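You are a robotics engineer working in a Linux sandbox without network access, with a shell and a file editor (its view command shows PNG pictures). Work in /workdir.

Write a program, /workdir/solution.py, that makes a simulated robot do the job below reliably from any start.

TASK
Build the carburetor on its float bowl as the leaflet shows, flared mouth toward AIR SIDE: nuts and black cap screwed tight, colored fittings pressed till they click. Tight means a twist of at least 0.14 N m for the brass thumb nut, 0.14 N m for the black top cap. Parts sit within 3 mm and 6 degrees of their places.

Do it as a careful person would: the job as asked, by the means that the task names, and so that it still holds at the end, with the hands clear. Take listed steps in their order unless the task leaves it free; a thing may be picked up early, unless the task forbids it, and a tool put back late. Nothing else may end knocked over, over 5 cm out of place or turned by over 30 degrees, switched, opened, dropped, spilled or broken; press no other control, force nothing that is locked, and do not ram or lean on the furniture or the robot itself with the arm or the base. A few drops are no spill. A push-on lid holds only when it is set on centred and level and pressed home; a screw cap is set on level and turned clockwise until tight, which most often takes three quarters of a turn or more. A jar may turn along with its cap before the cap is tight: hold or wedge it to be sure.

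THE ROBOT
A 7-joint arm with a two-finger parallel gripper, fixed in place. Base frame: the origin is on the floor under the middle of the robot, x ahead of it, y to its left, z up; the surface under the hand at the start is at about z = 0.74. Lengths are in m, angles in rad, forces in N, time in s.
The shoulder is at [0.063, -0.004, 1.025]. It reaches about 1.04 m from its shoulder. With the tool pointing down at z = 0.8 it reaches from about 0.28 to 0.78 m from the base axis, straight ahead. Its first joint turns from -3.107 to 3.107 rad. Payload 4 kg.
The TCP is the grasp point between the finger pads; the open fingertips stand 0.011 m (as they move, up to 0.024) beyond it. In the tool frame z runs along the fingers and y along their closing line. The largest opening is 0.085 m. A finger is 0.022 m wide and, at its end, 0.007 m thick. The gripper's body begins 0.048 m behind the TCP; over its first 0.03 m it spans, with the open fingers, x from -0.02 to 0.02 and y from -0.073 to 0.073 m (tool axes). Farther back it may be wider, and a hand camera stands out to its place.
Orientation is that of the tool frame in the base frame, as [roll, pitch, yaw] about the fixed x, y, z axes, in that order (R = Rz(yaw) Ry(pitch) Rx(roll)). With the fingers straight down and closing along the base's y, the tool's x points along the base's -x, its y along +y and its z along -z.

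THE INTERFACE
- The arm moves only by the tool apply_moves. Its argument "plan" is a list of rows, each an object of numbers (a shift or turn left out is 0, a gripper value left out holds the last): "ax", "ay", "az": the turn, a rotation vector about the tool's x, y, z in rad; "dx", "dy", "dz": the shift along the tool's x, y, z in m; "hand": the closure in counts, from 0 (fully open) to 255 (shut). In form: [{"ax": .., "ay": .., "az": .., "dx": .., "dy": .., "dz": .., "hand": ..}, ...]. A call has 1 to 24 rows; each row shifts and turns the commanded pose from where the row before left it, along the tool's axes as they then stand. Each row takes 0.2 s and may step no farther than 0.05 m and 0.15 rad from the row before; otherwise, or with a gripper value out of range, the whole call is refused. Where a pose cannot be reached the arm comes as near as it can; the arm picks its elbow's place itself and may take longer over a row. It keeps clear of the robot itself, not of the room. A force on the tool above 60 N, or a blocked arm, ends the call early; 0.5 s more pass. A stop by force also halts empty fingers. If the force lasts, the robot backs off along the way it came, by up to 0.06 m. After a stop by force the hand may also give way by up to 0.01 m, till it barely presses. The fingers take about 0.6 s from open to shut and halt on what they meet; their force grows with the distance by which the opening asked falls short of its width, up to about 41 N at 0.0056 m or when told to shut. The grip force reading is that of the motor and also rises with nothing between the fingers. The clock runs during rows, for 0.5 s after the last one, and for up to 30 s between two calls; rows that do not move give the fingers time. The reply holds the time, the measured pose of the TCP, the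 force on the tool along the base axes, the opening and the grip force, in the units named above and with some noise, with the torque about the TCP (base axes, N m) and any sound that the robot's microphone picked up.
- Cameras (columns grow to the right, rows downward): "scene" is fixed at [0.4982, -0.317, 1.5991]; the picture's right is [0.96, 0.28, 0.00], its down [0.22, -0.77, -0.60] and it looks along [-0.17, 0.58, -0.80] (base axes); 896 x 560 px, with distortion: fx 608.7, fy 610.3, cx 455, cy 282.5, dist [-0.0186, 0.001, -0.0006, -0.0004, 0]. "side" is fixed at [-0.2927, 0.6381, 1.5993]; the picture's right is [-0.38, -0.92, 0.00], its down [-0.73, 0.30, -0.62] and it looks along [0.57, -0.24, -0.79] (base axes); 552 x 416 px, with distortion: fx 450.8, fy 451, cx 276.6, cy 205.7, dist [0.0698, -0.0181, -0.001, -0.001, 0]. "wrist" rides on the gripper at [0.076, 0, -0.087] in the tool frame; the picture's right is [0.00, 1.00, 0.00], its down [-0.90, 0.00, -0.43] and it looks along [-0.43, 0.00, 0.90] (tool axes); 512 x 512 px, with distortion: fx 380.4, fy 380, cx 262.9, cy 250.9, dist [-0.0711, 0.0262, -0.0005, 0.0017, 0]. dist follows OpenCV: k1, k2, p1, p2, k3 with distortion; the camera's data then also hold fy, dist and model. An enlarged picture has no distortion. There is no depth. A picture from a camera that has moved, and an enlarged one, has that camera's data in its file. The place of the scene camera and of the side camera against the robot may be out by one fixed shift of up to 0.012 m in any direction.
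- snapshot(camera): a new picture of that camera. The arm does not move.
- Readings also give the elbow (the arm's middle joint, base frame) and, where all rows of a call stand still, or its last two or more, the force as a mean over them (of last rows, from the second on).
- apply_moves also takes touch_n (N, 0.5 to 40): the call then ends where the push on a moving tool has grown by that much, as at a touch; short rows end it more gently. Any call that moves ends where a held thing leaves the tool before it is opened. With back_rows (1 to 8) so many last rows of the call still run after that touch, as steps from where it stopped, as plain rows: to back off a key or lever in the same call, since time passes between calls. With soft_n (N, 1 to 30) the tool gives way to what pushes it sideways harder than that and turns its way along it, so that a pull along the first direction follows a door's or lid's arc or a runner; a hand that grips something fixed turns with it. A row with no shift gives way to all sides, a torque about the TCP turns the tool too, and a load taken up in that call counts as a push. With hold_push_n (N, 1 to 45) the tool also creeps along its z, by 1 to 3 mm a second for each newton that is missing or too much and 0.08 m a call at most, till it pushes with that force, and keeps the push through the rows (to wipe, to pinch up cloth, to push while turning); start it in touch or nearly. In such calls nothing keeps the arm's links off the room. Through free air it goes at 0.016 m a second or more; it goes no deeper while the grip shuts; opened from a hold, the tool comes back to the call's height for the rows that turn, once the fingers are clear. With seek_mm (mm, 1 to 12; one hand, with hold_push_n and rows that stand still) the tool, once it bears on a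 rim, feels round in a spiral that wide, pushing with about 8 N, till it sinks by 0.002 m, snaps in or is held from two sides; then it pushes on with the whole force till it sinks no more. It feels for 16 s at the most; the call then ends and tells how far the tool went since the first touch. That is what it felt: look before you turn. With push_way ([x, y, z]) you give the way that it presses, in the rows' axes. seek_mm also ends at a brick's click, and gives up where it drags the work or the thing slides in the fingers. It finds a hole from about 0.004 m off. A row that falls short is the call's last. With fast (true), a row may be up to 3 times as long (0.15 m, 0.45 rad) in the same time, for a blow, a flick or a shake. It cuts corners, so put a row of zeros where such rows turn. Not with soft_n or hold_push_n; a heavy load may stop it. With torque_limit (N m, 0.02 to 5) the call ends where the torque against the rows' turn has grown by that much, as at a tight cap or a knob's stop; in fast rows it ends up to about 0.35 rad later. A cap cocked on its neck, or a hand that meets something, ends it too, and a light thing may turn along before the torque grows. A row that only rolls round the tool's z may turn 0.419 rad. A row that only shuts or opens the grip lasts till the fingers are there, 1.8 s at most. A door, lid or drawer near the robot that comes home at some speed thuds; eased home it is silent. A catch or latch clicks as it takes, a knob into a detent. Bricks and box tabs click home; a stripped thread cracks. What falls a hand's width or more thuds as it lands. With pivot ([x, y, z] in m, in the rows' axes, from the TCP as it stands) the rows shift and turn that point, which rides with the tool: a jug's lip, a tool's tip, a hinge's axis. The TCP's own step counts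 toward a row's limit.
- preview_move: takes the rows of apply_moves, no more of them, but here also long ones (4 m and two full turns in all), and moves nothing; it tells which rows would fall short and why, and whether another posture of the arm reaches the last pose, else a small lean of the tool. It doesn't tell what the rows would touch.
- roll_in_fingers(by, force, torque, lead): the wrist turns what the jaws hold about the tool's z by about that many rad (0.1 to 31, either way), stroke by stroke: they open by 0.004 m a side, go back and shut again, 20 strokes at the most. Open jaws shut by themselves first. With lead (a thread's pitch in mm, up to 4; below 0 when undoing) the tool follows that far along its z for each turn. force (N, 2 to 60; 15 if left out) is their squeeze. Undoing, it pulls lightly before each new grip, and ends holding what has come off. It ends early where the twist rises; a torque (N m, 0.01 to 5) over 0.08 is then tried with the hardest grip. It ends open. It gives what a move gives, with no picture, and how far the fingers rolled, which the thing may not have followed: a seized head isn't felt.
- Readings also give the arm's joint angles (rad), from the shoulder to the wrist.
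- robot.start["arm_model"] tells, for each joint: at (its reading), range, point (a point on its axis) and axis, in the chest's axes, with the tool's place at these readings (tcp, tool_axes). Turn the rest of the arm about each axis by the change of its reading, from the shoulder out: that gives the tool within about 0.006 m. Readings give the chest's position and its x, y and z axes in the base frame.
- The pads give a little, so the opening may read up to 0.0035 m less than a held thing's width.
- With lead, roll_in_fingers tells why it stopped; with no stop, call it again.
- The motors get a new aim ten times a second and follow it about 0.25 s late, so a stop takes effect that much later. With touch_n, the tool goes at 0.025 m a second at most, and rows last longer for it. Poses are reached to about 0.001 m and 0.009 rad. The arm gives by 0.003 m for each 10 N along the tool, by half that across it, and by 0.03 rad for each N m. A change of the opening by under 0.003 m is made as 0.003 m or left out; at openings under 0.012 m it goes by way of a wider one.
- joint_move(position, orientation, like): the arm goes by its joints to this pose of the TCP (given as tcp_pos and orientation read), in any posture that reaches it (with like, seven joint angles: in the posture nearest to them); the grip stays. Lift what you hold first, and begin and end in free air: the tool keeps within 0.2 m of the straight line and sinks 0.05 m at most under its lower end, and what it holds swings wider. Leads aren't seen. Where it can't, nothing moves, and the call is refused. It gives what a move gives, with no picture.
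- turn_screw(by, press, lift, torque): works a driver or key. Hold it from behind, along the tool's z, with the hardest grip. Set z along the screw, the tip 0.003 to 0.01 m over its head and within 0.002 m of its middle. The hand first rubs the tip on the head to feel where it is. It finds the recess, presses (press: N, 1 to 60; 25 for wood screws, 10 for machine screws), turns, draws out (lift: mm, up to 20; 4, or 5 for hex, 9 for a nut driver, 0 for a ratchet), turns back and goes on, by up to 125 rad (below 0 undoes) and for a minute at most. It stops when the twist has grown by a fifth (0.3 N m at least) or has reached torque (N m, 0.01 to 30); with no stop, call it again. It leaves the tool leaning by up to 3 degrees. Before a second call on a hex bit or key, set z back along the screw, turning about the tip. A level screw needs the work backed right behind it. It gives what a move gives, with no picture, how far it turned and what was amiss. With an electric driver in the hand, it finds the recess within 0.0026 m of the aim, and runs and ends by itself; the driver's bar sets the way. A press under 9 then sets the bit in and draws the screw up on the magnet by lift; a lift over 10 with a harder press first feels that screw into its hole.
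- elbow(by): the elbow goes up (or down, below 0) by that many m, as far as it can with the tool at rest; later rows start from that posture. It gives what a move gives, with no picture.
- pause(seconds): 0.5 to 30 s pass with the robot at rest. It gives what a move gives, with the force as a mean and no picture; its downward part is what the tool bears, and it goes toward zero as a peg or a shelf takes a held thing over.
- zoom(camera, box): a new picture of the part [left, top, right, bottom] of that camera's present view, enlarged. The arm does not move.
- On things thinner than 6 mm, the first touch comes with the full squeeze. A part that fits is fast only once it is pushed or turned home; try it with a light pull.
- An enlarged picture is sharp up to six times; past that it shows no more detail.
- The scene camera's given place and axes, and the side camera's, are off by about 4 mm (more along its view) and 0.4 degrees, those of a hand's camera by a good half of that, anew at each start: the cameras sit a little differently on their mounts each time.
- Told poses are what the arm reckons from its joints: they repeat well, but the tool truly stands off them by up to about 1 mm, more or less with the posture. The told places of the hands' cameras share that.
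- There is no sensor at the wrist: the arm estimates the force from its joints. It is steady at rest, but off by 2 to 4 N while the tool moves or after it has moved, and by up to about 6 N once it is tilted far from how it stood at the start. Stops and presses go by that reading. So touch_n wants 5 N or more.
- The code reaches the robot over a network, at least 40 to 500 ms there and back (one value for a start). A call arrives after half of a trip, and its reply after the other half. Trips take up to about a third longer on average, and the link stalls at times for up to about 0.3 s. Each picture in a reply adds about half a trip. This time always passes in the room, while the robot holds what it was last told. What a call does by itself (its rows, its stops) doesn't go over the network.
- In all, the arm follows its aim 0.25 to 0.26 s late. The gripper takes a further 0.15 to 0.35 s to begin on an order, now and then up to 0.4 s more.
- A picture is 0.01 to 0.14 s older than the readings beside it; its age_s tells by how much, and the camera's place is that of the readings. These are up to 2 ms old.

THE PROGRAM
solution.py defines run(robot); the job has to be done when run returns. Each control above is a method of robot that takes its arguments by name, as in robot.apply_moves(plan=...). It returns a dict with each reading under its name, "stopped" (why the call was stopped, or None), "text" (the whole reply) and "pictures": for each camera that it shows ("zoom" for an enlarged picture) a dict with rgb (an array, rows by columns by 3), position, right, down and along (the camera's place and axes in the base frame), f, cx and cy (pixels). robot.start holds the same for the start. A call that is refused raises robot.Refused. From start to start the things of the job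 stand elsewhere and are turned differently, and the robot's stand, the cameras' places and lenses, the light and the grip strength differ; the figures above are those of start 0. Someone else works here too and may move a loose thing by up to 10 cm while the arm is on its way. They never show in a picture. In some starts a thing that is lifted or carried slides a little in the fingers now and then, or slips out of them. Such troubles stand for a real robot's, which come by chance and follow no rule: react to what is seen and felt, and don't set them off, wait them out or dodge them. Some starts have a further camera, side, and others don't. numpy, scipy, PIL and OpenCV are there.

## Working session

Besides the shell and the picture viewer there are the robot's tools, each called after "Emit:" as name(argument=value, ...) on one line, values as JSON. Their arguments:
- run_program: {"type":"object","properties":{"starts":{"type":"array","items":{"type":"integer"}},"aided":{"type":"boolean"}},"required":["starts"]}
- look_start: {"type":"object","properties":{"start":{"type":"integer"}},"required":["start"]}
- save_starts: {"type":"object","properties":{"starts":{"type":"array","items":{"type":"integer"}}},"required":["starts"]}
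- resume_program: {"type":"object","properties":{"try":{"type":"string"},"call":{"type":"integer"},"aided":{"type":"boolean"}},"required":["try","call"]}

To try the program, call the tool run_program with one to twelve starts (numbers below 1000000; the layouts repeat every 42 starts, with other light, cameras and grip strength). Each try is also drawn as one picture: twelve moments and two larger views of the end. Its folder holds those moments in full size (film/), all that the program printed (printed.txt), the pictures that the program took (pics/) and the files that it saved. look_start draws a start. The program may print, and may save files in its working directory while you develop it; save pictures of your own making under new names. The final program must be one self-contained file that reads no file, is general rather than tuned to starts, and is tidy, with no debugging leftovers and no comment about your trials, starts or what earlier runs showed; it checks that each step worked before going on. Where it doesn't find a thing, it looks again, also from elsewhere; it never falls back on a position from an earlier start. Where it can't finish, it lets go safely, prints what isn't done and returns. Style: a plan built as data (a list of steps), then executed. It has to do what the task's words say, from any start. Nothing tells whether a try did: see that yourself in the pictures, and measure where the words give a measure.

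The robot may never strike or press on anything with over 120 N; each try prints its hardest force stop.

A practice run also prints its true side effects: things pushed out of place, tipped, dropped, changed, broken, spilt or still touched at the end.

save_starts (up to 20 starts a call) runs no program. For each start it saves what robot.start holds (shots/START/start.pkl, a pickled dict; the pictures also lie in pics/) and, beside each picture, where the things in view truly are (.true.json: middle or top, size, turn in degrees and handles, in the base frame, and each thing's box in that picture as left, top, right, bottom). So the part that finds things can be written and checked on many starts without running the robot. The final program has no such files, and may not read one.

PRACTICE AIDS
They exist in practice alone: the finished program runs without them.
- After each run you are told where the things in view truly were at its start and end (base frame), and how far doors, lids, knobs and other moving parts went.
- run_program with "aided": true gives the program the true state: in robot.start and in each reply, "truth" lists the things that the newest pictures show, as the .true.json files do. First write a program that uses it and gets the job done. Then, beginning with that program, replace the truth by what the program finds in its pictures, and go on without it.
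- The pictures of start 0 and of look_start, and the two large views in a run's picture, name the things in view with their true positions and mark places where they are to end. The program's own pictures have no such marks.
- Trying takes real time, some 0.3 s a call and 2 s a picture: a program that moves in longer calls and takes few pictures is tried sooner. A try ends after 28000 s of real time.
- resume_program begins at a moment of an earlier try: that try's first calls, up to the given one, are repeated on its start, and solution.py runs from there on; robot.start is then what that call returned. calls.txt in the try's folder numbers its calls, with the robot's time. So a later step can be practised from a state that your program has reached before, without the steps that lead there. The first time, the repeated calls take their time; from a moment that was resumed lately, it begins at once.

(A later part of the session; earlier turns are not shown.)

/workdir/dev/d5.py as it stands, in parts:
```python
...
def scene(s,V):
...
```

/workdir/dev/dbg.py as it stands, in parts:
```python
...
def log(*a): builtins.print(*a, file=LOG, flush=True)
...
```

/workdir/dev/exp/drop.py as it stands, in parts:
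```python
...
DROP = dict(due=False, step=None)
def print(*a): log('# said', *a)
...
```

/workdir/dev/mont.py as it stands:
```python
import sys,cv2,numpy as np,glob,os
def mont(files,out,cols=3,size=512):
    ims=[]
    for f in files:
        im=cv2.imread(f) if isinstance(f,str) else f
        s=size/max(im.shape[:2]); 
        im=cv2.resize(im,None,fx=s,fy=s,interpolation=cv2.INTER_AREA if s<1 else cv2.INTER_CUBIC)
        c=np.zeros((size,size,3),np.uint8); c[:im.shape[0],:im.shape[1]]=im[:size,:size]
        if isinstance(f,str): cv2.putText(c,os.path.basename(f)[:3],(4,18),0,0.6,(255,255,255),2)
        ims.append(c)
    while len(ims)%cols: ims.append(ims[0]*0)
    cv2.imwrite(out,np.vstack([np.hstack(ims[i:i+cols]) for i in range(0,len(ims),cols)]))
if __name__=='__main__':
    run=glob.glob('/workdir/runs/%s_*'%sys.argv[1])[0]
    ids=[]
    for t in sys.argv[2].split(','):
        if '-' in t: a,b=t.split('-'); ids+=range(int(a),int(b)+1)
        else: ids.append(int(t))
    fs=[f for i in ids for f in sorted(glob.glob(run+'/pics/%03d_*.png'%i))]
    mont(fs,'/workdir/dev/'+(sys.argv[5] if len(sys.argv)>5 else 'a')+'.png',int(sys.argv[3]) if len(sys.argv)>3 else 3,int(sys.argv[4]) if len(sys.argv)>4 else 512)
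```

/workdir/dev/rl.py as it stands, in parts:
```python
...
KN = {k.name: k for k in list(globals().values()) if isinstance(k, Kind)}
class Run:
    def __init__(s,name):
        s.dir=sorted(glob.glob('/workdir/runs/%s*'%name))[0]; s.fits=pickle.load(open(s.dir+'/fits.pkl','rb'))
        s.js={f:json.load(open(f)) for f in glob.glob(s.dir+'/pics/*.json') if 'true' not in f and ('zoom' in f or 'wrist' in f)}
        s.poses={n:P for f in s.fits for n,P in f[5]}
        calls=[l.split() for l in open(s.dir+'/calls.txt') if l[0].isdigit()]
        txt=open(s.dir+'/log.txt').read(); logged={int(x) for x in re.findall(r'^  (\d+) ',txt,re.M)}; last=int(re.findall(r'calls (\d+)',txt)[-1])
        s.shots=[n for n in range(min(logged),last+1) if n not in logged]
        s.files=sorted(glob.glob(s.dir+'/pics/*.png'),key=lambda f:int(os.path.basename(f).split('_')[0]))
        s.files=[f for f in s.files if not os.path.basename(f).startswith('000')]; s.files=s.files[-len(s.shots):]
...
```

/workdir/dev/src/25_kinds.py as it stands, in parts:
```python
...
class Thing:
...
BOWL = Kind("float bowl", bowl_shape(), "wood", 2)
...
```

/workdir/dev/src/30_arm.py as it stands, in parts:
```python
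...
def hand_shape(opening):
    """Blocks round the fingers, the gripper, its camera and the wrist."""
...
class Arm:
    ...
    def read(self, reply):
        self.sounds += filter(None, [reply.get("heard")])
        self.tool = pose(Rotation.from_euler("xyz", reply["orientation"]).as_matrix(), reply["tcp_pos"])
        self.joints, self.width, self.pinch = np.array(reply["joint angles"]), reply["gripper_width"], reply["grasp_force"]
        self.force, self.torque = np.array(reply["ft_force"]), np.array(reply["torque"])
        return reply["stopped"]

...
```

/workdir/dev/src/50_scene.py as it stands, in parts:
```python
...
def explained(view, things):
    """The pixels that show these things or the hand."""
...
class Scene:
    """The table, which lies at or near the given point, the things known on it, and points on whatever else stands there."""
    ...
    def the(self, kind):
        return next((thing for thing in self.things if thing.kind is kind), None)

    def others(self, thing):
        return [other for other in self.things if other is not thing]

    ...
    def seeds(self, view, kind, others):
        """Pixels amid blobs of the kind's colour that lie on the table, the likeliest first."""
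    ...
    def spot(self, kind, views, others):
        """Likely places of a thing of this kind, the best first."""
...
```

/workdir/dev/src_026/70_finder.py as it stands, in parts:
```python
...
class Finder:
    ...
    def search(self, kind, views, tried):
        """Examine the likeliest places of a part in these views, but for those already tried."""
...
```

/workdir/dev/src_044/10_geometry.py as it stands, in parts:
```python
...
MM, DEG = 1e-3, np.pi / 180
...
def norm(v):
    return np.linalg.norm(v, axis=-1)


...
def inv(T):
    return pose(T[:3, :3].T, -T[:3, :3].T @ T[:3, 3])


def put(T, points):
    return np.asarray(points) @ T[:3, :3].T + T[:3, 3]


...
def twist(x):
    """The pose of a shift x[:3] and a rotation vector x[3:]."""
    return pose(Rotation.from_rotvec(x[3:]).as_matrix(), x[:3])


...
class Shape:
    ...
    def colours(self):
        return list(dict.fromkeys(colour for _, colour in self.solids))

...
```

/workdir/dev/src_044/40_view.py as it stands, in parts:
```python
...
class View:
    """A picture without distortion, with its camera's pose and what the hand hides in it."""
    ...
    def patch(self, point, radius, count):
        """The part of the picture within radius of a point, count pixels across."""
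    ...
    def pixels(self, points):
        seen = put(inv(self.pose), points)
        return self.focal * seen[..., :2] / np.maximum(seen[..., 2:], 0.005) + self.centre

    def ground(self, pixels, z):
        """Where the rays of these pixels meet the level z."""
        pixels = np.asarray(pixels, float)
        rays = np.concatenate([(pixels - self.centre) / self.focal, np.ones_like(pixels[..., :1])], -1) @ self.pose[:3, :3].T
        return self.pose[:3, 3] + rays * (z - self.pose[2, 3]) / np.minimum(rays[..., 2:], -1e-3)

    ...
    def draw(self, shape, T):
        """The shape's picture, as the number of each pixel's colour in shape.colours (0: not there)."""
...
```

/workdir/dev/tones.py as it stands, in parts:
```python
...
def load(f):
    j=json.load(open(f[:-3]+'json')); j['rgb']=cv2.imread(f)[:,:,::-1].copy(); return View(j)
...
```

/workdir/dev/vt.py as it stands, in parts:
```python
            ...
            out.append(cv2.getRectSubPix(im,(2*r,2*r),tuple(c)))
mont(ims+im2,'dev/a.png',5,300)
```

Emit:
run_program(starts=[137,138,139,140,141,142,143,144], aided=true)

```text
start 137: the program ran to its end; ended at 2701 s after 1444 calls; force stops 0; side effects: carb choke on the floor; picture: runs/048_start137/film.png
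truly, at the start (base frame, m): black float middle [0.179, 0.424, 0.752], turned 55.0 degrees; black float middle [0.074, 0.729, 0.752], turned -152.0 degrees; green bowl gasket middle [0.106, 0.573, 0.755], turned -45.0 degrees; carburetor body middle [0.288, 0.481, 0.779], turned 34.0 degrees; throttle slide middle [0.426, 0.266, 0.769], turned -12.0 degrees; brass jet needle middle [0.588, 0.333, 0.778], turned -45.0 degrees; slide spring middle [0.36, 0.218, 0.752], turned -155.0 degrees; brass thumb nut middle [0.237, 0.613, 0.751], turned 31.0 degrees; brass thumb nut middle [0.205, 0.719, 0.751], turned -1.0 degrees; black top cap middle [0.474, 0.138, 0.758], turned -41.0 degrees; red cable boot middle [0.373, 0.401, 0.748], turned 10.0 degrees; blue choke plunger middle [0.777, 0.249, 0.748], turned -23.0 degrees; yellow vent cap middle [0.672, 0.248, 0.773], turned -45.0 degrees; white fuel inlet middle [0.714, 0.205, 0.779], turned -45.0 degrees
truly, at the end (base frame, m): black float middle [0.482, 0.438, 0.776], turned 135.0 degrees; black float middle [0.459, 0.46, 0.776], turned 137.0 degrees; green bowl gasket middle [0.47, 0.45, 0.793], turned -45.0 degrees; carburetor body middle [0.469, 0.448, 0.834], turned -45.0 degrees; throttle slide middle [0.471, 0.45, 0.836], turned -3.0 degrees; slide spring middle [0.47, 0.45, 0.872], turned -142.0 degrees; brass thumb nut middle [0.425, 0.494, 0.821], turned 38.0 degrees; brass thumb nut middle [0.515, 0.404, 0.821], turned 10.0 degrees; black top cap middle [0.471, 0.449, 0.882], turned -168.0 degrees; red cable boot middle [0.471, 0.449, 0.903], turned -71.0 degrees; blue choke plunger middle [0.663, -0.411, 0.008], turned 94.0 degrees; yellow vent cap middle [0.444, 0.422, 0.859], turned -78.0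 degrees; white fuel inlet middle [0.476, 0.415, 0.848], turned 133.0 degrees

start 138: the program ran to its end; ended at 4513 s after 2156 calls; force stops 0; side effects: none; picture: runs/048_start138/film.png
truly, at the start (base frame, m): black float middle [0.314, 0.279, 0.752], turned -18.0 degrees; black float middle [0.276, 0.357, 0.752], turned 87.0 degrees; green bowl gasket middle [0.177, 0.431, 0.755], turned -45.0 degrees; carburetor body middle [0.383, 0.473, 0.779], turned -136.0 degrees; throttle slide middle [0.514, 0.077, 0.769], turned 93.0 degrees; brass jet needle middle [0.659, 0.192, 0.778], turned -45.0 degrees; slide spring middle [0.683, 0.103, 0.752], turned -142.0 degrees; brass thumb nut middle [0.439, 0.405, 0.751], turned -88.0 degrees; brass thumb nut middle [0.448, 0.262, 0.751], turned -112.0 degrees; black top cap middle [0.588, 0.018, 0.758], turned -41.0 degrees; red cable boot middle [0.601, 0.373, 0.748], turned 169.0 degrees; blue choke plunger middle [0.836, -0.011, 0.748], turned -24.0 degrees; yellow vent cap middle [0.742, 0.106, 0.773], turned -45.0 degrees; white fuel inlet middle [0.785, 0.064, 0.779], turned -45.0 degrees
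truly, at the end (base frame, m): black float middle [0.529, 0.319, 0.776], turned -46.0 degrees; black float middle [0.552, 0.296, 0.776], turned 133.0 degrees; green bowl gasket middle [0.542, 0.307, 0.793], turned 135.0 degrees; carburetor body middle [0.54, 0.306, 0.834], turned -46.0 degrees; throttle slide middle [0.423, 0.076, 0.756], turned 85.0 degrees; brass jet needle middle [0.541, 0.312, 0.832], turned -84.0 degrees; slide spring middle [0.542, 0.306, 0.869], turned -86.0 degrees; brass thumb nut middle [0.496, 0.353, 0.821], turned 39.0 degrees; brass thumb nut middle [0.586, 0.262, 0.821], turned 112.0 degrees; black top cap middle [0.541, 0.308, 0.882], turned 144.0 degrees; red cable boot middle [0.541, 0.308, 0.903], turned -167.0 degrees; blue choke plunger middle [0.567, 0.333, 0.859], turned -148.0 degrees; yellow vent cap middle [0.753, 0.101, 0.777], turned -68.0 degrees; white fuel inlet middle [0.546, 0.274, 0.848], turned 174.0 degrees

start 139: the program ran to its end; ended at 3552 s after 1584 calls; force stops 0; side effects: carb cap on the floor; picture: runs/048_start139/film.png
truly, at the start (base frame, m): black float middle [0.509, 0.146, 0.752], turned 115.0 degrees; black float middle [0.34, 0.605, 0.752], turned 121.0 degrees; green bowl gasket middle [0.141, 0.467, 0.755], turned -45.0 degrees; carburetor body middle [0.385, 0.449, 0.779], turned 35.0 degrees; throttle slide middle [0.608, 0.022, 0.769], turned -73.0 degrees; brass jet needle middle [0.623, 0.227, 0.778], turned -45.0 degrees; slide spring middle [0.631, -0.084, 0.752], turned 132.0 degrees; brass thumb nut middle [0.417, 0.266, 0.751], turned 148.0 degrees; brass thumb nut middle [0.227, 0.369, 0.751], turned 28.0 degrees; black top cap middle [0.353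, 0.175, 0.758], turned -3.0 degrees; red cable boot middle [0.434, 0.125, 0.748], turned 168.0 degrees; blue choke plunger middle [0.675, 0.254, 0.748], turned -95.0 degrees; yellow vent cap middle [0.707, 0.142, 0.773], turned -45.0 degrees; white fuel inlet middle [0.75, 0.099, 0.779], turned -45.0 degrees
truly, at the end (base frame, m): black float middle [0.494, 0.355, 0.776], turned 137.0 degrees; black float middle [0.517, 0.331, 0.776], turned 135.0 degrees; green bowl gasket middle [0.491, 0.354, 0.793], turned 162.0 degrees; carburetor body middle [0.504, 0.342, 0.834], turned -45.0 degrees; throttle slide middle [0.561, 0.238, 0.756], turned -168.0 degrees; brass jet needle middle [0.502, 0.346, 0.832], turned 87.0 degrees; slide spring middle [0.507, 0.343, 0.861], turned -103.0 degrees; brass thumb nut middle [0.551, 0.298, 0.821], turned -166.0 degrees; brass thumb nut middle [0.46, 0.388, 0.821], turned -96.0 degrees; black top cap middle [0.401, 0.439, 0.017], turned -24.0 degrees; red cable boot middle [0.442, 0.13, 0.748], turned 79.0 degrees; blue choke plunger middle [0.373, 0.299, 0.753], turned 139.0 degrees; yellow vent cap middle [0.479, 0.317, 0.859], turned -26.0 degrees; white fuel inlet middle [0.749, 0.099, 0.776], turned -12.0 degrees

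start 140: the program ran to its end; ended at 4185 s after 1846 calls; force stops 0; side effects: none; picture: runs/048_start140/film.png
truly, at the start (base frame, m): black float middle [0.279, 0.533, 0.752], turned 29.0 degrees; black float middle [0.219, 0.46, 0.752], turned 112.0 degrees; green bowl gasket middle [0.037, 0.57, 0.755], turned -46.0 degrees; carburetor body middle [0.342, 0.288, 0.779], turned -135.0 degrees; throttle slide middle [0.532, 0.179, 0.769], turned 27.0 degrees; brass jet needle middle [0.517, 0.333, 0.778], turned -45.0 degrees; slide spring middle [0.504, 0.095, 0.752], turned -158.0 degrees; brass thumb nut middle [0.38, 0.606, 0.751], turned 44.0 degrees; brass thumb nut middle [0.139, 0.459, 0.751], turned 120.0 degrees; black top cap middle [0.442, 0.156, 0.758], turned -24.0 degrees; red cable boot middle [0.7, 0.246, 0.748], turned 18.0 degrees; blue choke plunger middle [0.633, 0.106, 0.748], turned -143.0 degrees; yellow vent cap middle [0.601, 0.248, 0.773], turned -45.0 degrees; white fuel inlet middle [0.643, 0.205, 0.779], turned -45.0 degrees
truly, at the end (base frame, m): black float middle [0.411, 0.437, 0.776], turned 134.0 degrees; black float middle [0.387, 0.461, 0.776], turned 137.0 degrees; green bowl gasket middle [0.399, 0.449, 0.793], turned -45.0 degrees; carburetor body middle [0.397, 0.448, 0.834], turned -45.0 degrees; throttle slide middle [0.399, 0.449, 0.836], turned 93.0 degrees; slide spring middle [0.399, 0.449, 0.872], turned -85.0 degrees; brass thumb nut middle [0.552, 0.208, 0.751], turned -44.0 degrees; brass thumb nut middle [0.354, 0.494, 0.821], turned -90.0 degrees; black top cap middle [0.399, 0.449, 0.882], turned -129.0 degrees; red cable boot middle [0.399, 0.449, 0.903], turned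 -118.0 degrees; blue choke plunger middle [0.425, 0.474, 0.859], turned 78.0 degrees; yellow vent cap middle [0.372, 0.422, 0.859], turned 129.0 degrees; white fuel inlet middle [0.404, 0.415, 0.848], turned -95.0 degrees

start 141: the program ran to its end; ended at 3981 s after 2053 calls; force stops 0; side effects: none; picture: runs/048_start141/film.png
truly, at the start (base frame, m): black float middle [0.186, 0.378, 0.752], turned 89.0 degrees; black float middle [0.29, 0.581, 0.752], turned 124.0 degrees; green bowl gasket middle [0.106, 0.573, 0.755], turned -45.0 degrees; carburetor body middle [0.341, 0.344, 0.779], turned -155.0 degrees; throttle slide middle [0.513, 0.175, 0.769], turned -147.0 degrees; brass jet needle middle [0.588, 0.333, 0.778], turned -45.0 degrees; slide spring middle [0.782, 0.208, 0.752], turned -104.0 degrees; brass thumb nut middle [0.232, 0.703, 0.751], turned 69.0 degrees; brass thumb nut middle [0.402, 0.593, 0.751], turned 180.0 degrees; black top cap middle [0.628, 0.058, 0.758], turned 137.0 degrees; red cable boot middle [0.471, 0.298, 0.748], turned -45.0 degrees; blue choke plunger middle [0.615, 0.171, 0.748], turned -11.0 degrees; yellow vent cap middle [0.672, 0.247, 0.773], turned -45.0 degrees; white fuel inlet middle [0.714, 0.205, 0.779], turned -45.0 degrees
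truly, at the end (base frame, m): black float middle [0.482, 0.438, 0.776], turned -44.0 degrees; black float middle [0.459, 0.46, 0.776], turned 137.0 degrees; green bowl gasket middle [0.41, 0.492, 0.795], turned -48.0 degrees; carburetor body middle [0.47, 0.447, 0.833], turned -45.0 degrees; throttle slide middle [0.472, 0.448, 0.835], turned -174.0 degrees; brass jet needle middle [0.473, 0.449, 0.842], turned 166.0 degrees; slide spring middle [0.764, 0.427, 0.755], turned -114.0 degrees; brass thumb nut middle [0.425, 0.494, 0.821], turned -79.0 degrees; brass thumb nut middle [0.515, 0.404, 0.821], turned 88.0 degrees; black top cap middle [0.474, 0.449, 0.881], turned -26.0 degrees; red cable boot middle [0.475, 0.449, 0.902], turned -47.0 degrees; blue choke plunger middle [0.499, 0.474, 0.858], turned 102.0 degrees; yellow vent cap middle [0.26, 0.52, 0.752], turned 90.0 degrees; white fuel inlet middle [0.478, 0.415, 0.847], turned 135.0 degrees

start 142: the program ran to its end; ended at 2512 s after 1132 calls; force stops 0; side effects: none; picture: runs/048_start142/film.png
truly, at the start (base frame, m): black float middle [0.241, 0.383, 0.752], turned -55.0 degrees; black float middle [0.322, 0.295, 0.752], turned -1.0 degrees; green bowl gasket middle [0.141, 0.467, 0.755], turned -45.0 degrees; carburetor body middle [0.386, 0.418, 0.779], turned -163.0 degrees; throttle slide middle [0.588, 0.109, 0.769], turned 83.0 degrees; brass jet needle middle [0.623, 0.227, 0.778], turned -45.0 degrees; slide spring middle [0.444, 0.173, 0.752], turned -64.0 degrees; brass thumb nut middle [0.229, 0.512, 0.751], turned 138.0 degrees; brass thumb nut middle [0.223, 0.677, 0.751], turned 52.0 degrees; black top cap middle [0.722, 0.022, 0.758], turned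 -131.0 degrees; red cable boot middle [0.376, 0.253, 0.748], turned -109.0 degrees; blue choke plunger middle [0.472, 0.088, 0.748], turned -95.0 degrees; yellow vent cap middle [0.707, 0.142, 0.773], turned -45.0 degrees; white fuel inlet middle [0.75, 0.099, 0.779], turned -45.0 degrees
truly, at the end (base frame, m):

start 143: the program ran to its end; ended at 5564 s after 2807 calls; force stops 0; side effects: carb slide on the floor; picture: runs/048_start143/film.png
truly, at the start (base frame, m): black float middle [0.434, -0.02, 0.752], turned 67.0 degrees; black float middle [0.552, 0.111, 0.752], turned -10.0 degrees; green bowl gasket middle [0.38, 0.28, 0.755], turned -90.0 degrees; carburetor body middle [0.556, 0.241, 0.779], turned -120.0 degrees; throttle slide middle [0.626, -0.273, 0.769], turned -56.0 degrees; brass jet needle middle [0.551, -0.231, 0.778], turned -90.0 degrees; slide spring middle [0.363, 0.102, 0.752], turned -7.0 degrees; brass thumb nut middle [0.295, 0.322, 0.751], turned 85.0 degrees; brass thumb nut middle [0.505, 0.397, 0.751], turned -136.0 degrees; black top cap middle [0.54, -0.49, 0.758], turned 26.0 degrees; red cable boot middle [0.323, -0.079, 0.748], turned -149.0 degrees; blue choke plunger middle [0.635, -0.38, 0.748], turned -116.0 degrees; yellow vent cap middle [0.55, -0.35, 0.773], turned -90.0 degrees; white fuel inlet middle [0.55, -0.41, 0.779], turned -90.0 degrees; carburetor leaflet middle [0.799, 0.164, 0.873], turned -98.0 degrees
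truly, at the end (base frame, m): black float middle [0.55, -0.048, 0.776], turned 90.0 degrees; black float middle [0.638, -0.102, 0.752], turned 91.0 degrees; green bowl gasket middle [0.418, -0.419, 0.741], turned 130.0 degrees; carburetor body middle [0.547, -0.065, 0.831], turned -90.0 degrees; throttle slide middle [-0.347, -0.997, 0.029], turned -134.0 degrees; brass jet needle middle [0.708, -0.309, 0.746], turned -120.0 degrees; slide spring middle [0.549, -0.064, 0.816], turned -131.0 degrees; brass thumb nut middle [0.55, -0.129, 0.821], turned -100.0 degrees; brass thumb nut middle [0.55, -0.001, 0.821], turned 111.0 degrees; black top cap middle [0.549, -0.065, 0.879], turned 178.0 degrees; red cable boot middle [0.549, -0.065, 0.9], turned 62.0 degrees; blue choke plunger middle [0.585, -0.065, 0.856], turned -47.0 degrees; yellow vent cap middle [0.32, -0.518, 0.752], turned 22.0 degrees; white fuel inlet middle [0.573, -0.289, 0.758], turned -59.0 degrees

start 144: the program ran to its end; ended at 3889 s after 2054 calls; force stops 0; side effects: none; picture: runs/048_start144/film.png
truly, at the start (base frame, m): black float middle [0.263, 0.332, 0.752], turned -126.0 degrees; black float middle [0.186, 0.735, 0.752], turned -30.0 degrees; green bowl gasket middle [0.141, 0.537, 0.755], turned -45.0 degrees; carburetor body middle [0.378, 0.546, 0.779], turned -135.0 degrees; throttle slide middle [0.563, 0.073, 0.769], turned -51.0 degrees; brass jet needle middle [0.623, 0.298, 0.778], turned -45.0 degrees; slide spring middle [0.655, 0.173, 0.752], turned 153.0 degrees; brass thumb nut middle [0.286, 0.573, 0.751], turned -76.0 degrees; brass thumb nut middle [0.072, 0.475, 0.751], turned -48.0 degrees; black top cap middle [0.354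, 0.343, 0.758], turned 72.0 degrees; red cable boot middle [0.43, 0.206, 0.748], turned -124.0 degrees; blue choke plunger middle [0.501, 0.27, 0.748], turned -87.0 degrees; yellow vent cap middle [0.707, 0.212, 0.773], turned -45.0 degrees; white fuel inlet middle [0.75, 0.17, 0.779], turned -45.0 degrees
truly, at the end (base frame, m):
```

```bash
cd /workdir; cat > dev/drops.py <<'EOF'
import re,glob,sys
"one line per drop"
for d in sorted(glob.glob('/workdir/runs/%s*'%sys.argv[1]),key=lambda d:int(d.split('start')[1])):
    txt=open(d+'/log.txt').read()
    for blk in re.split(r'^== ',txt,flags=re.M)[1:]:
        m=re.search(r'# DROP (.*) f (\S+) height (\d+) at \[(.*)\]',blk)
        if not m: continue
        land=re.findall(r'# landed .*? \[(.*?)\] from drop (\S+) z \[(.*?)\] tilt (\S+)',blk); land=min(land,key=lambda l:float(l[1])) if land else ('?',)*4
        after=blk[m.end():]; res=re.findall(r'# RESULT (\w+)',txt[txt.index(blk):])[:1]; tr=re.findall(r'# trouble (.*)',after)[1:]
        n=re.findall(r'^  (\d+) ',after,re.M); fail=re.findall(r'# RESULT FAILED .*? the (?:.*? the )?(.*)',after)
        if len(sys.argv)>2 and res==['ok'] and len(tr)<int(sys.argv[2]): continue
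        print(d.split('start')[1],blk.split()[0],m[1].split()[-1],'f',m[2],'h',m[3],'-> [%s] d%s z[%s] t%s'%(' '.join(land[0].replace('.','').split()),*land[1:]),'calls',n and (n[0],int(n[-1])-int(n[0])),*res,'|',';'.join(t.split()[-2]+' '+t.split()[-1] for t in tr)[:70],*[f[-25:] for f in fail])
EOF
python3 dev/drops.py 048 | wc -l;  python3 dev/drops.py 048 1; grep -l Traceback runs/048*/log.txt
```

```text
99
137 7 plunger f 0.70 h 172 -> [748 -467] d507.0 z[-743, -721] t92 calls ('490', 61) FAILED |  oke plunger was not found
137 10 needle f 0.09 h 135 -> [191 76] d75.0 z[-6, 13] t85 calls ('681', 29) FAILED | the hand edle could not be mounted
137 13 boot f 0.21 h 108 -> [-62 -61] d31.0 z[-5, 30] t141 calls ('933', 482) ok | its place;its place;its place;its place
138 6 inlet f 0.88 h 130 -> [50 -67] d58.0 z[-2, 15] t91 calls ('410', 134) ok | the hand
138 8 cap f -0.11 h 86 -> [296 4] d11.0 z[27, 48] t83 calls ('674', 712) FAILED | its place;its place;its place;its place;its place ow vent cap was not found
138 9 slide f 0.14 h 130 -> [80 -246] d96.0 z[-3, 35] t90 calls ('1406', 119) FAILED |  ottle slide was not found
138 10 needle f -0.11 h 106 -> [145 24] d31.0 z[-5, 11] t85 calls ('1544', 210) FAILED | its place jet needle was not found
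138 11 spring f 0.90 h 171 -> [2 -0] d11.0 z[111, 149] t58 calls ('1776', 139) FAILED |  lide spring was not found
139 2 gasket f 0.88 h 104 -> [-18 -3] d19.0 z[52, 55] t0 calls ('176', 84) FAILED |  gasket was not found
139 6 inlet f 0.05 h 116 -> [345 -1] d0.0 z[24, 49] t101 calls ('490', 374) FAILED | fuel inlet;its place  fuel inlet was not found
139 7 plunger f 0.51 h 368 -> [-63 -125] d45.0 z[0, 26] t180 calls ('888', 15) FAILED | choke plunger blue choke plunger
139 9 slide f 0.62 h 188 -> [119 -26] d52.0 z[-5, 37] t90 calls ('983', 117) FAILED |  ottle slide was not found
139 10 needle f 0.79 h 192 -> [-6 -1] d32.0 z[59, 126] t13 calls ('1130', 119) FAILED |  jet needle was not found
139 12 cap f 0.26 h 179 -> [-142 -4] d262.0 z[-754, -692] t152 calls ('1469', 97) FAILED |  ack top cap was not found
140 1 float f -0.08 h 51 -> [-173 -48] d9.0 z[0, 24] t90 calls ('112', 148) ok | its place
140 6 inlet f 0.81 h 130 -> [108 18] d32.0 z[-1, 15] t91 calls ('731', 134) ok | the hand
140 10 needle f 0.84 h 192 -> [-1 1] d17.0 z[65, 131] t0 calls ('1276', 132) FAILED |  jet needle was not found
141 2 gasket f 0.82 h 103 -> [-70 -11] d13.0 z[-5, 84] t34 calls ('218', 72) FAILED |  gasket was not found
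141 6 inlet f 0.47 h 125 -> [190 56] d39.0 z[-3, 17] t91 calls ('527', 139) ok | the hand
141 8 cap f 0.52 h 174 -> [118 12] d31.0 z[0, 25] t180 calls ('818', 40) FAILED | vent cap yellow vent cap
141 9 slide f 0.29 h 188 -> [121 -84] d110.0 z[0, 58] t180 calls ('881', 238) FAILED | its place;throttle slide ottle slide was not found
141 10 needle f -0.05 h 107 -> [258 72] d114.0 z[-6, 13] t85 calls ('1139', 545) FAILED | its place;its place;its place;its place jet needle
141 11 spring f 0.21 h 176 -> [223 192] d210.0 z[3, 27] t0 calls ('1706', 126) FAILED |  lide spring was not found
142 2 gasket f 0.42 h 105 -> [-242 -75] d6.0 z[0, 3] t0 calls ('178', 150) FAILED | the fingers;the fingers gasket was not found
142 6 inlet f 0.29 h 124 -> [252 26] d16.0 z[0, 36] t0 calls ('507', 121) FAILED |   fuel inlet was not found
142 7 plunger f 0.34 h 102 -> [155 -34] d105.0 z[0, 26] t179 calls ('650', 40) FAILED | choke plunger blue choke plunger
142 10 needle f 0.04 h 127 -> [164 2] d7.0 z[5, 71] t2 calls ('864', 93) ok | jet needle
142 12 cap f 0.76 h 180 -> [379 -73] d296.0 z[0, 35] t0 calls ('1029', 92) FAILED |  ack top cap was not found
143 2 gasket f -0.04 h 61 -> [-345 -171] d1.0 z[14, 17] t0 calls ('211', 132) FAILED | its place;the fingers gasket
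143 6 inlet f 0.39 h 125 -> [223 24] d6.0 z[0, 36] t0 calls ('1266', 124) FAILED |   fuel inlet was not found
143 8 cap f 0.82 h 174 -> [240 -113] d229.0 z[11, 36] t112 calls ('1533', 74) FAILED | vent cap yellow vent cap
143 9 slide f 0.74 h 189 -> [931 -893] d1216.0 z[-740, -679] t6 calls ('1632', 418) FAILED | its place;the hand;the hand ottle slide was not found
143 10 needle f 0.16 h 160 -> [243 159] d172.0 z[-3, 16] t85 calls ('2070', 229) FAILED | the hand;the hand jet needle was not found
143 11 spring f 0.41 h 175 -> [-43 -89] d121.0 z[0, 21] t90 calls ('2321', 289) FAILED | its place lide spring was not found
144 2 gasket f 0.44 h 106 -> [-224 -70] d12.0 z[-4, 27] t15 calls ('181', 80) FAILED |  gasket was not found
144 4 nut f 0.34 h 42 -> [-250 -41] d3.0 z[-1, 28] t100 calls ('323', 154) ok | its place
144 5 nut f 0.33 h 112 -> [-267 -276] d78.0 z[-2, 24] t90 calls ('499', 612) ok | its place;the fingers;its place;its place;its place;its place
144 8 cap f 0.51 h 176 -> [202 83] d91.0 z[0, 25] t180 calls ('1457', 42) FAILED | vent cap yellow vent cap
144 9 slide f 0.75 h 190 -> [281 -201] d244.0 z[0, 58] t0 calls ('1522', 126) FAILED |  ottle slide was not found
144 10 needle f 0.52 h 192 -> [166 -2] d66.0 z[4, 71] t6 calls ('1671', 187) FAILED | its place jet needle was not found
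144 12 cap f 0.62 h 181 -> [-58 -157] d98.0 z[0, 35] t0 calls ('1934', 95) FAILED |  ack top cap was not found
```

```bash
cd /workdir; cat > dev/blk.sh <<'EOF'
#!/bin/bash
# blk.sh RUNDIR STEP : notes of one step after its drop
awk -v s=$2 '/^== /{f=($2==s)} f&&/^# DROP/{g=1} f&&g' runs/$1/log.txt | grep -E "${3:-^# (examine|grasp|trouble|landed|DROP|RESULT|truth)}" | sed -E 's/, \(0\.[0-2][0-9]?, [^)]*\)//g' | cut -c1-${4:-120}
EOF
chmod +x dev/blk.sh; for c in "142 12" "144 12" "144 9" "138 9" "139 9"; do set -- $c; echo "--- $c"; dev/blk.sh 048_start$1 $2 | head -14; done
```

```text
--- 142 12
# DROP black top cap f 0.76 height 180 at [96. 11.]
# landed black top cap [379. -73.] from drop 296.0 z [0, 35] tilt 0
# trouble the black top cap slipped out of the fingers
# examine black top cap [(0.23, 0.3, -0.0)]
# examine black top cap [(0.08, 0.17, 0.0)]
# examine black top cap [(0.0, 0.17, 0.0)]
# examine black top cap [(0.22, 0.3, 0.0)]
# examine black top cap [(0.01, 0.09, -0.0)]
# examine black top cap [(0.01, 0.16, 1.0)]
# RESULT FAILED black cap on the tower the black top cap was not found
--- 144 12
# DROP black top cap f 0.62 height 181 at [-31. -63.]
# landed black top cap [ -58. -157.] from drop 98.0 z [0, 35] tilt 0
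# trouble the black top cap slipped out of the fingers
# examine black top cap [(0.3, 0.37, -0.0), (0.33, 0.39, 0.0)]
# examine black top cap [(0.09, 0.15, -0.0)]
# examine black top cap [(0.01, 0.16, 0.0)]
# examine black top cap [(0.08, 0.45, 0.0)]
# examine black top cap [(0.05, 0.31, -0.0)]
# examine black top cap [(0.04, 0.1, 0.0)]
# examine black top cap [(0.03, 0.13, 0.0)]
# RESULT FAILED black cap on the tower the black top cap was not found
# truth black top cap [ -57.5 -157.4] z [0, 35] tilt 0 yaw 72 bowl -45
--- 144 9
# DROP throttle slide f 0.75 height 190 at [ 99. -38.]
# landed throttle slide [ 281. -201.] from drop 244.0 z [0, 58] tilt 0
# trouble the throttle slide slipped out of the fingers
# examine throttle slide [(0.08, 0.17, 1.0)]
# examine throttle slide [(0.04, 0.17, -0.0)]
# examine throttle slide [(0.01, 0.11, 1.0)]
# examine throttle slide [(0.29, 0.43, -0.0), (0.31, 0.45, -0.0)]
# examine throttle slide [(0.07, 0.15, 0.0)]
# examine throttle slide [(0.1, 0.18, -0.0)]
# examine throttle slide [(0.0, 0.12, -0.0)]
# examine throttle slide [(0.13, 0.3, -0.0), (0.31, 0.44, -0.0), (-0.0, 0.27, 0.0)]
# examine throttle slide [(0.05, 0.2, 1.0)]
# examine throttle slide [(0.05, 0.12, 1.0)]
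# examine throttle slide [(0.0, 0.08, -0.0)]
--- 138 9
# DROP throttle slide f 0.14 height 130 at [ 147. -178.]
# landed throttle slide [  80. -246.] from drop 96.0 z [-3, 35] tilt 90
# trouble the throttle slide slipped out of the fingers
# examine throttle slide [(0.06, 0.28, -0.0)]
# examine throttle slide [(0.04, 0.22, 1.0)]
# examine throttle slide [(0.0, 0.34, 0.0)]
# examine throttle slide [(0.28, 0.47, -0.0)]
# examine throttle slide [(0.12, 0.26, -0.0)]
# examine throttle slide [(0.1, 0.3, 1.0)]
# examine throttle slide [(0.0, 0.2, 0.0)]
# examine throttle slide [(0.07, 0.15, -0.0)]
# examine throttle slide [(0.21, 0.41, 0.0)]
# examine throttle slide [(0.12, 0.28, -0.0)]
# examine throttle slide [(0.05, 0.11, 1.0)]
--- 139 9
# DROP throttle slide f 0.62 height 188 at [163. -54.]
# landed throttle slide [119. -26.] from drop 52.0 z [-5, 37] tilt 90
# trouble the throttle slide slipped out of the fingers
# examine throttle slide [(0.17, 0.43, -0.0)]
# examine throttle slide [(0.07, 0.36, 1.0), (0.31, 0.49, 1.0)]
# examine throttle slide [(0.16, 0.43, -0.0)]
# examine throttle slide [(0.06, 0.37, 1.0)]
# examine throttle slide [(0.13, 0.35, 1.0)]
# examine throttle slide [(0.04, 0.22, 0.0)]
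# examine throttle slide [(0.1, 0.25, -0.0)]
# examine throttle slide [(0.0, 0.27, -0.0)]
# examine throttle slide [(0.17, 0.41, 0.0)]
# examine throttle slide [(0.02, 0.18, 0.0)]
# examine throttle slide [(0.1, 0.19, 1.0)]
```

```bash
cd /workdir; cat > dev/dl.py <<'EOF'
"load a drop: state, pictures after it"
from rl import *
class Drop:
    def __init__(s,run,step):
        s.dir=sorted(glob.glob('/workdir/runs/%s*'%run))[0]; txt=open(s.dir+'/log.txt').read()
        blk=[b for b in re.split(r'^== ',txt,flags=re.M)[1:] if int(b.split()[0])==step][0]; s.text=blk[blk.index('# DROP'):]
        ns=[int(x) for x in re.findall(r'^  (\d+) ',s.text,re.M)]; s.n=ns[0]-1; s.last=ns[-1]
        s.st=st=pickle.loads(zlib.decompress(open(s.dir+'/drop%d.state'%s.n,'rb').read()))
        s.scene=Scene(None); vars(s.scene).update(st['scene']); s.scene.things=[Thing(KN[k],*r) for k,*r in st['things']]
        s.part=s.scene.things[st['held']]; s.kind=s.part.kind; s.B=s.scene.the(BOWL).pose
        logged={int(x) for x in re.findall(r'^  (\d+) ',txt,re.M)}; total=int(re.findall(r'calls (\d+)',txt)[-1]); shots=[n for n in range(1,total+1) if n not in logged]
        files=sorted(glob.glob(s.dir+'/pics/*.png'),key=lambda f:int(os.path.basename(f).split('_')[0])); files=[f for f in files if not os.path.basename(f).startswith('000')]
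        s.files=dict(zip(shots,files)); s.ok=len(shots)==len(files); s.shots=[n for n in shots if s.n<n<=s.last+1]
        s.widths={int(a):float(b)/1000 for a,b in re.findall(r'^  (\d+) .* w=(\S+)',txt,re.M)}
        land=re.findall(r'# landed .*? \[(.*?)\] from drop (\S+) z \[(.*?)\] tilt (\S+)',s.text); land=min(land,key=lambda l:float(l[1])) if land else None
        if land: z=np.mean(eval(land[2])); s.true=put(s.B,np.r_[[float(x) for x in land[0].split()],z]*MM); s.tilt=float(land[3])
    def view(s,n):
        f=s.files[n]; j=json.load(open(f[:-3]+'json')); j['rgb']=cv2.imread(f)[:,:,::-1].copy(); v=View(j); c=s.st['cam']
        v.pose=v.told@twist(c['error']); v.tool=v.told@inv(c['told']); v.tone=c['tone']
        v.blind|=v.draw(hand_shape(s.widths[max(k for k in s.widths if k<n)]),v.tool)>0; return v
    def sweep(s,k=0): return [s.view(n) for n in [n for n in s.shots if 'wrist' in s.files[n]][9*k:9*k+9]]
EOF
cat > /tmp/t.py <<'EOF'
import sys; sys.path.insert(0,'dev')
from dl import *
from mont import mont
ims=[]
for run,step in (('144',12),('142',12),('144',9),('138',9),('139',9)):
    D=Drop('048_start'+run,step); S=D.scene; others=S.others(D.part); vs=[D.view(n) for n in D.shots[:2]]+D.sweep()
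    print(run,step,D.ok,[(t.kind.name[-6:],np.round(put(inv(D.B),t.middle)/MM)[:2].tolist()) for t in others if norm(t.middle-D.true)<.09])
    print('  seeds',[ '-' if (abs(v.pixels(D.true)/v.size-.5)>.5).any() else int(min([norm(v.ground(p,D.true[2])-D.true)/MM for p in S.seeds(v,D.kind,others)]+[999])) for v in vs])
    print('  spot',[(round(float(t.score),2),int(norm(t.middle-D.true)/MM)) for t in S.spot(D.kind,vs[2:],others)[:6]])
    for v in sorted(vs,key=lambda v:norm(v.pixels(D.true)/v.size-(.5,.4)))[:2]:
        p=v.patch(D.true,.07,160); im=p.rgb[:,:,::-1].copy(); m=np.dstack([p.colours[D.kind.colour],p.colours['table'],explained(p,others)]).astype(np.uint8)*255; ims+=[im,m]
mont(ims,'dev/a.png',8,160)
EOF
python3 /tmp/t.py
```

```text
144 12 True []
  seeds [77, 81, 80, 84, '-', '-', '-', 79, '-', '-', 79]
  spot [(0.82, 82), (0.81, 79), (0.78, 82), (0.75, 91), (0.51, 66), (0.35, 249)]
142 12 True []
  seeds ['-', '-', '-', 291, 141, 174, 179, '-', '-', '-', '-']
  spot [(0.79, 291), (0.79, 290), (0.71, 285), (0.7, 282), (0.53, 809), (0.36, 550)]
144 9 True []
  seeds ['-', '-', '-', 183, 180, 153, 208, '-', '-', '-', '-']
  spot [(0.71, 298), (0.63, 281), (0.62, 278), (0.58, 285), (0.55, 323), (0.37, 285)]
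138 9 True []
  seeds [9, 6, 5, 6, 306, '-', '-', '-', '-', '-', 413]
  spot [(0.86, 3), (0.86, 3), (0.73, 263), (0.7, 255), (0.61, 15), (0.55, 22)]
139 9 True [('needle', [165.0, 2.0]), ('mb nut', [63.0, -0.0])]
  seeds [2, 15, 4, 6, '-', 230, 2, 339, '-', '-', '-']
  spot [(0.69, 14), (0.66, 16), (0.6, 1), (0.58, 9), (0.36, 307), (0.3, 360)]
```

View /workdir/dev/a.png

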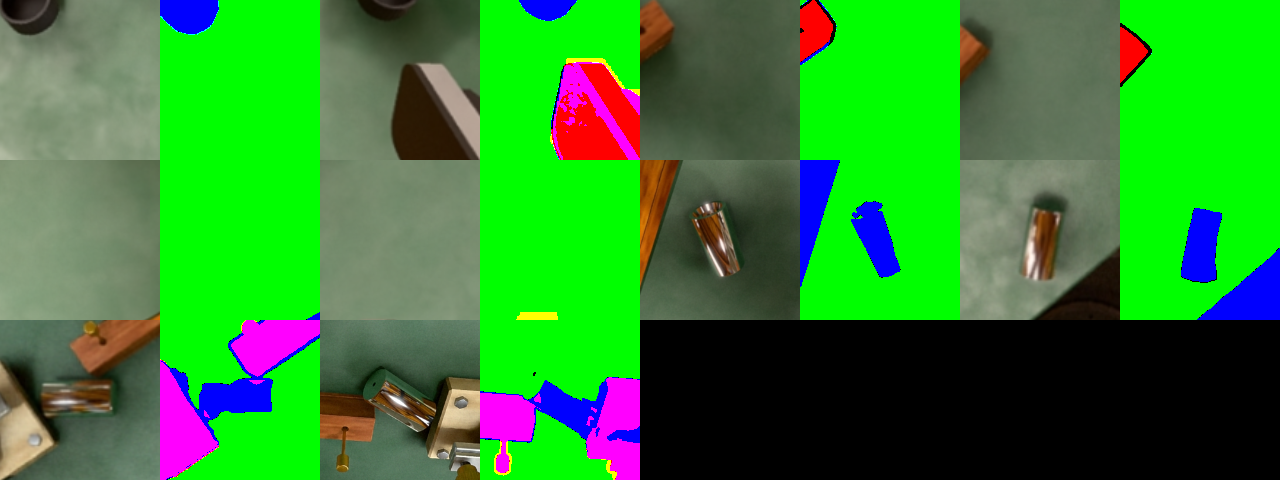

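```bash
cd /workdir; grep -c "left the tool" runs/048*/log.txt | tr '\n' ' '; echo; python3 - <<'EOF'
import re,glob,numpy as np
for d in sorted(glob.glob('runs/04[0146]*'))+sorted(glob.glob('runs/03[01]*')):
    try: L=open(d+'/log.txt').read().split('\n')
    except: continue
    ev=[];step=None;prev=None
    for i,l in enumerate(L):
        if l.startswith('=='): step=l.split()[1]
        if l.startswith('# grasp'): prev=np.zeros(6);k=0
        if l.startswith('# over'): prev=None
        if 'left the tool' in l and l.startswith('  '): ev.append('%s:OUT'%step)
        if l.startswith('# hold') and prev is not None:
            v=np.array([float(x) for x in re.findall(r'-?\d+\.?\d*',l)]); k+=1
            c=v[1:]-prev
            if v[0]>.6 and (abs(c[2])>2 or np.linalg.norm(c[3:])>3.5): ev.append('%s.%d:%.0fmm/%.0f°'%(step,k,c[2],np.linalg.norm(c[3:]))); prev=v[1:]*(0 if np.linalg.norm(v[1:4])>2 or np.linalg.norm(v[4:])>3 else 1)
    if ev: print(d[5:],' '.join(ev))
EOF
```

```text
runs/048_start137/log.txt:0 runs/048_start138/log.txt:0 runs/048_start139/log.txt:0 runs/048_start140/log.txt:0 runs/048_start141/log.txt:0 runs/048_start142/log.txt:2 runs/048_start143/log.txt:0 runs/048_start144/log.txt:1 
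040_start45 1.3:3mm/1° 5:OUT 5:OUT
040_start46 4:OUT
040_start51 5:OUT
040_start54 0.2:3mm/1°
040_start57 4:OUT 4:OUT 5:OUT 5:OUT 7.1:0mm/5°
040_start65 3.2:7mm/2° 4:OUT 4:OUT 5.2:4mm/0° 5.3:3mm/2° 5:OUT 10.1:1mm/8°
041_start45 5:OUT
041_start46 4:OUT 4:OUT 5:OUT
041_start53 4:OUT
044_start36 0.2:3mm/2° 1.2:3mm/1°
044_start40 4:OUT 4:OUT 6.1:2mm/1°
046_start121 1.2:2mm/1° 2:OUT
046_start126 0.2:2mm/0° 1.2:3mm/0° 7.3:2mm/0° 9:OUT
046_start127 7.2:2mm/0°
046_start128 8.2:0mm/6° 8.3:0mm/4°
046_start129 4.3:12mm/14°
046_start135 2:OUT
046_start136 4.2:-0mm/5° 4:OUT
030_start21 10.1:2mm/6°
030_start7 3.2:3mm/5°
031_start24 0.2:3mm/1° 0.3:4mm/3° 3.2:4mm/2° 9.2:3mm/2°
031_start28 4:OUT
031_start29 0.2:3mm/0°
031_start61 2.2:6mm/0°
031_start63 12.2:3mm/1°
```

```bash
cd /workdir; ls; ls dev dev/src dev/exp; wc -l dev/src/*.py; cat dev/final.py; cat dev/mk.py
```

```text
dev
pics
runs
shots
solution.py
start0
dev:
a.png
a1.py
b.png
b1.py
b2.py
base0.py
blk.sh
bowlfit.pkl
br.sh
c1.py
c2.py
colours.pkl
d1.py
d2.py
d3.py
d4.py
d5.py
dbg.py
dims.py
dl.py
drops.py
exp
final.py
final_v1.py
g1.py
g2.py
g3.py
g4.py
h1.py
h2.py
kin0.py
lib.py
mk.py
mont.py
o1.txt
o2.txt
ortho.py
ov.py
p1.py
p2.py
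p3.py
rec_026_start10.pkl
rec_026_start11.pkl
rec_026_start13.pkl
rec_026_start14.pkl
rec_030_start12.pkl
rec_030_start15.pkl
rec_030_start16.pkl
rec_030_start17.pkl
rec_030_start18.pkl
rec_030_start19.pkl
rec_030_start20.pkl
rec_030_start21.pkl
rec_030_start22.pkl
rec_030_start26.pkl
rec_030_start27.pkl
rec_030_start7.pkl
rec_031_start23.pkl
rec_031_start24.pkl
rec_031_start25.pkl
rec_031_start28.pkl
rec_031_start29.pkl
rec_031_start46.pkl
rec_031_start55.pkl
rec_031_start56.pkl
rec_031_start61.pkl
rec_031_start63.pkl
rec_031_start64.pkl
rl.py
s1.py
s2.py
s3.py
s4.py
s5.py
s6.py
s7.py
sheet.py
sheet0.png
sheet1.png
sheet2.png
slips.py
src
src_026
src_040
src_044
sub.py
t1.py
t2.py
t3.py
t4.py
tb.py
tones.py
tower.py
tri.py
truth.py
tw.py
tw2.py
v1.py
vis0.py
vt.py

dev/exp:
data1.py
drop.py
grip1.py
model1.py
model2.py
mv1.py
nut1.py
nut10.py
nut11.py
nut2.py
nut3.py
nut4.py
nut5.py
nut6.py
nut7.py
nut8.py
nut9.py
rel1.py
sq1.py
step1.py
step2.py

dev/src:
10_geometry.py
20_shapes.py
25_kinds.py
30_arm.py
40_view.py
50_scene.py
60_planner.py
70_finder.py
80_builder.py
  256 dev/src/10_geometry.py
  123 dev/src/20_shapes.py
  115 dev/src/25_kinds.py
  150 dev/src/30_arm.py
  193 dev/src/40_view.py
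  226 dev/src/50_scene.py
  316 dev/src/60_planner.py
  265 dev/src/70_finder.py
  337 dev/src/80_builder.py
 1981 total
import glob, re
src = ''.join(open(f).read() for f in sorted(glob.glob('/workdir/dev/src/*.py')))
src = src.replace('    def note(self, *words):\n        pass\n\n', '')
src = re.sub(r'^ *self\.note\(.*\n', '', src, flags=re.M)
open('/workdir/solution.py', 'w').write(src)
compile(src, 'solution.py', 'exec')
"mk.py [-r RUN STEP] [-l LAST] [-x extra.py]"
import sys,glob,base64,pickle,zlib
a=sys.argv[1:]; src=''.join(open(f).read() for f in sorted(glob.glob('/workdir/dev/src/*.py')))
state,first,last='',0,99
if '-r' in a:
    i=a.index('-r'); run=glob.glob('/workdir/runs/%s*'%a[i+1])[0]; first=int(a[i+2]) if a[i+2].isdigit() else 0; raw=open(run+('/step%02d.state'%first if a[i+2].isdigit() else '/%s.state'%a[i+2]),'rb').read(); state=base64.b64encode(raw).decode()
    print(run,'call',pickle.loads(zlib.decompress(raw))['n'])
if '-l' in a: last=int(a[a.index('-l')+1])
extra=open(a[a.index('-x')+1]).read() if '-x' in a else ''
open('/workdir/solution.py','w').write(src+'\n'+extra+open('/workdir/dev/dbg.py').read()+'SKIP = [%s]\n'%(a[a.index('-s')+1] if '-s' in a else '')+'FIRST, LAST, STATE = %d, %d, %r\n'%(first,last,state))
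```

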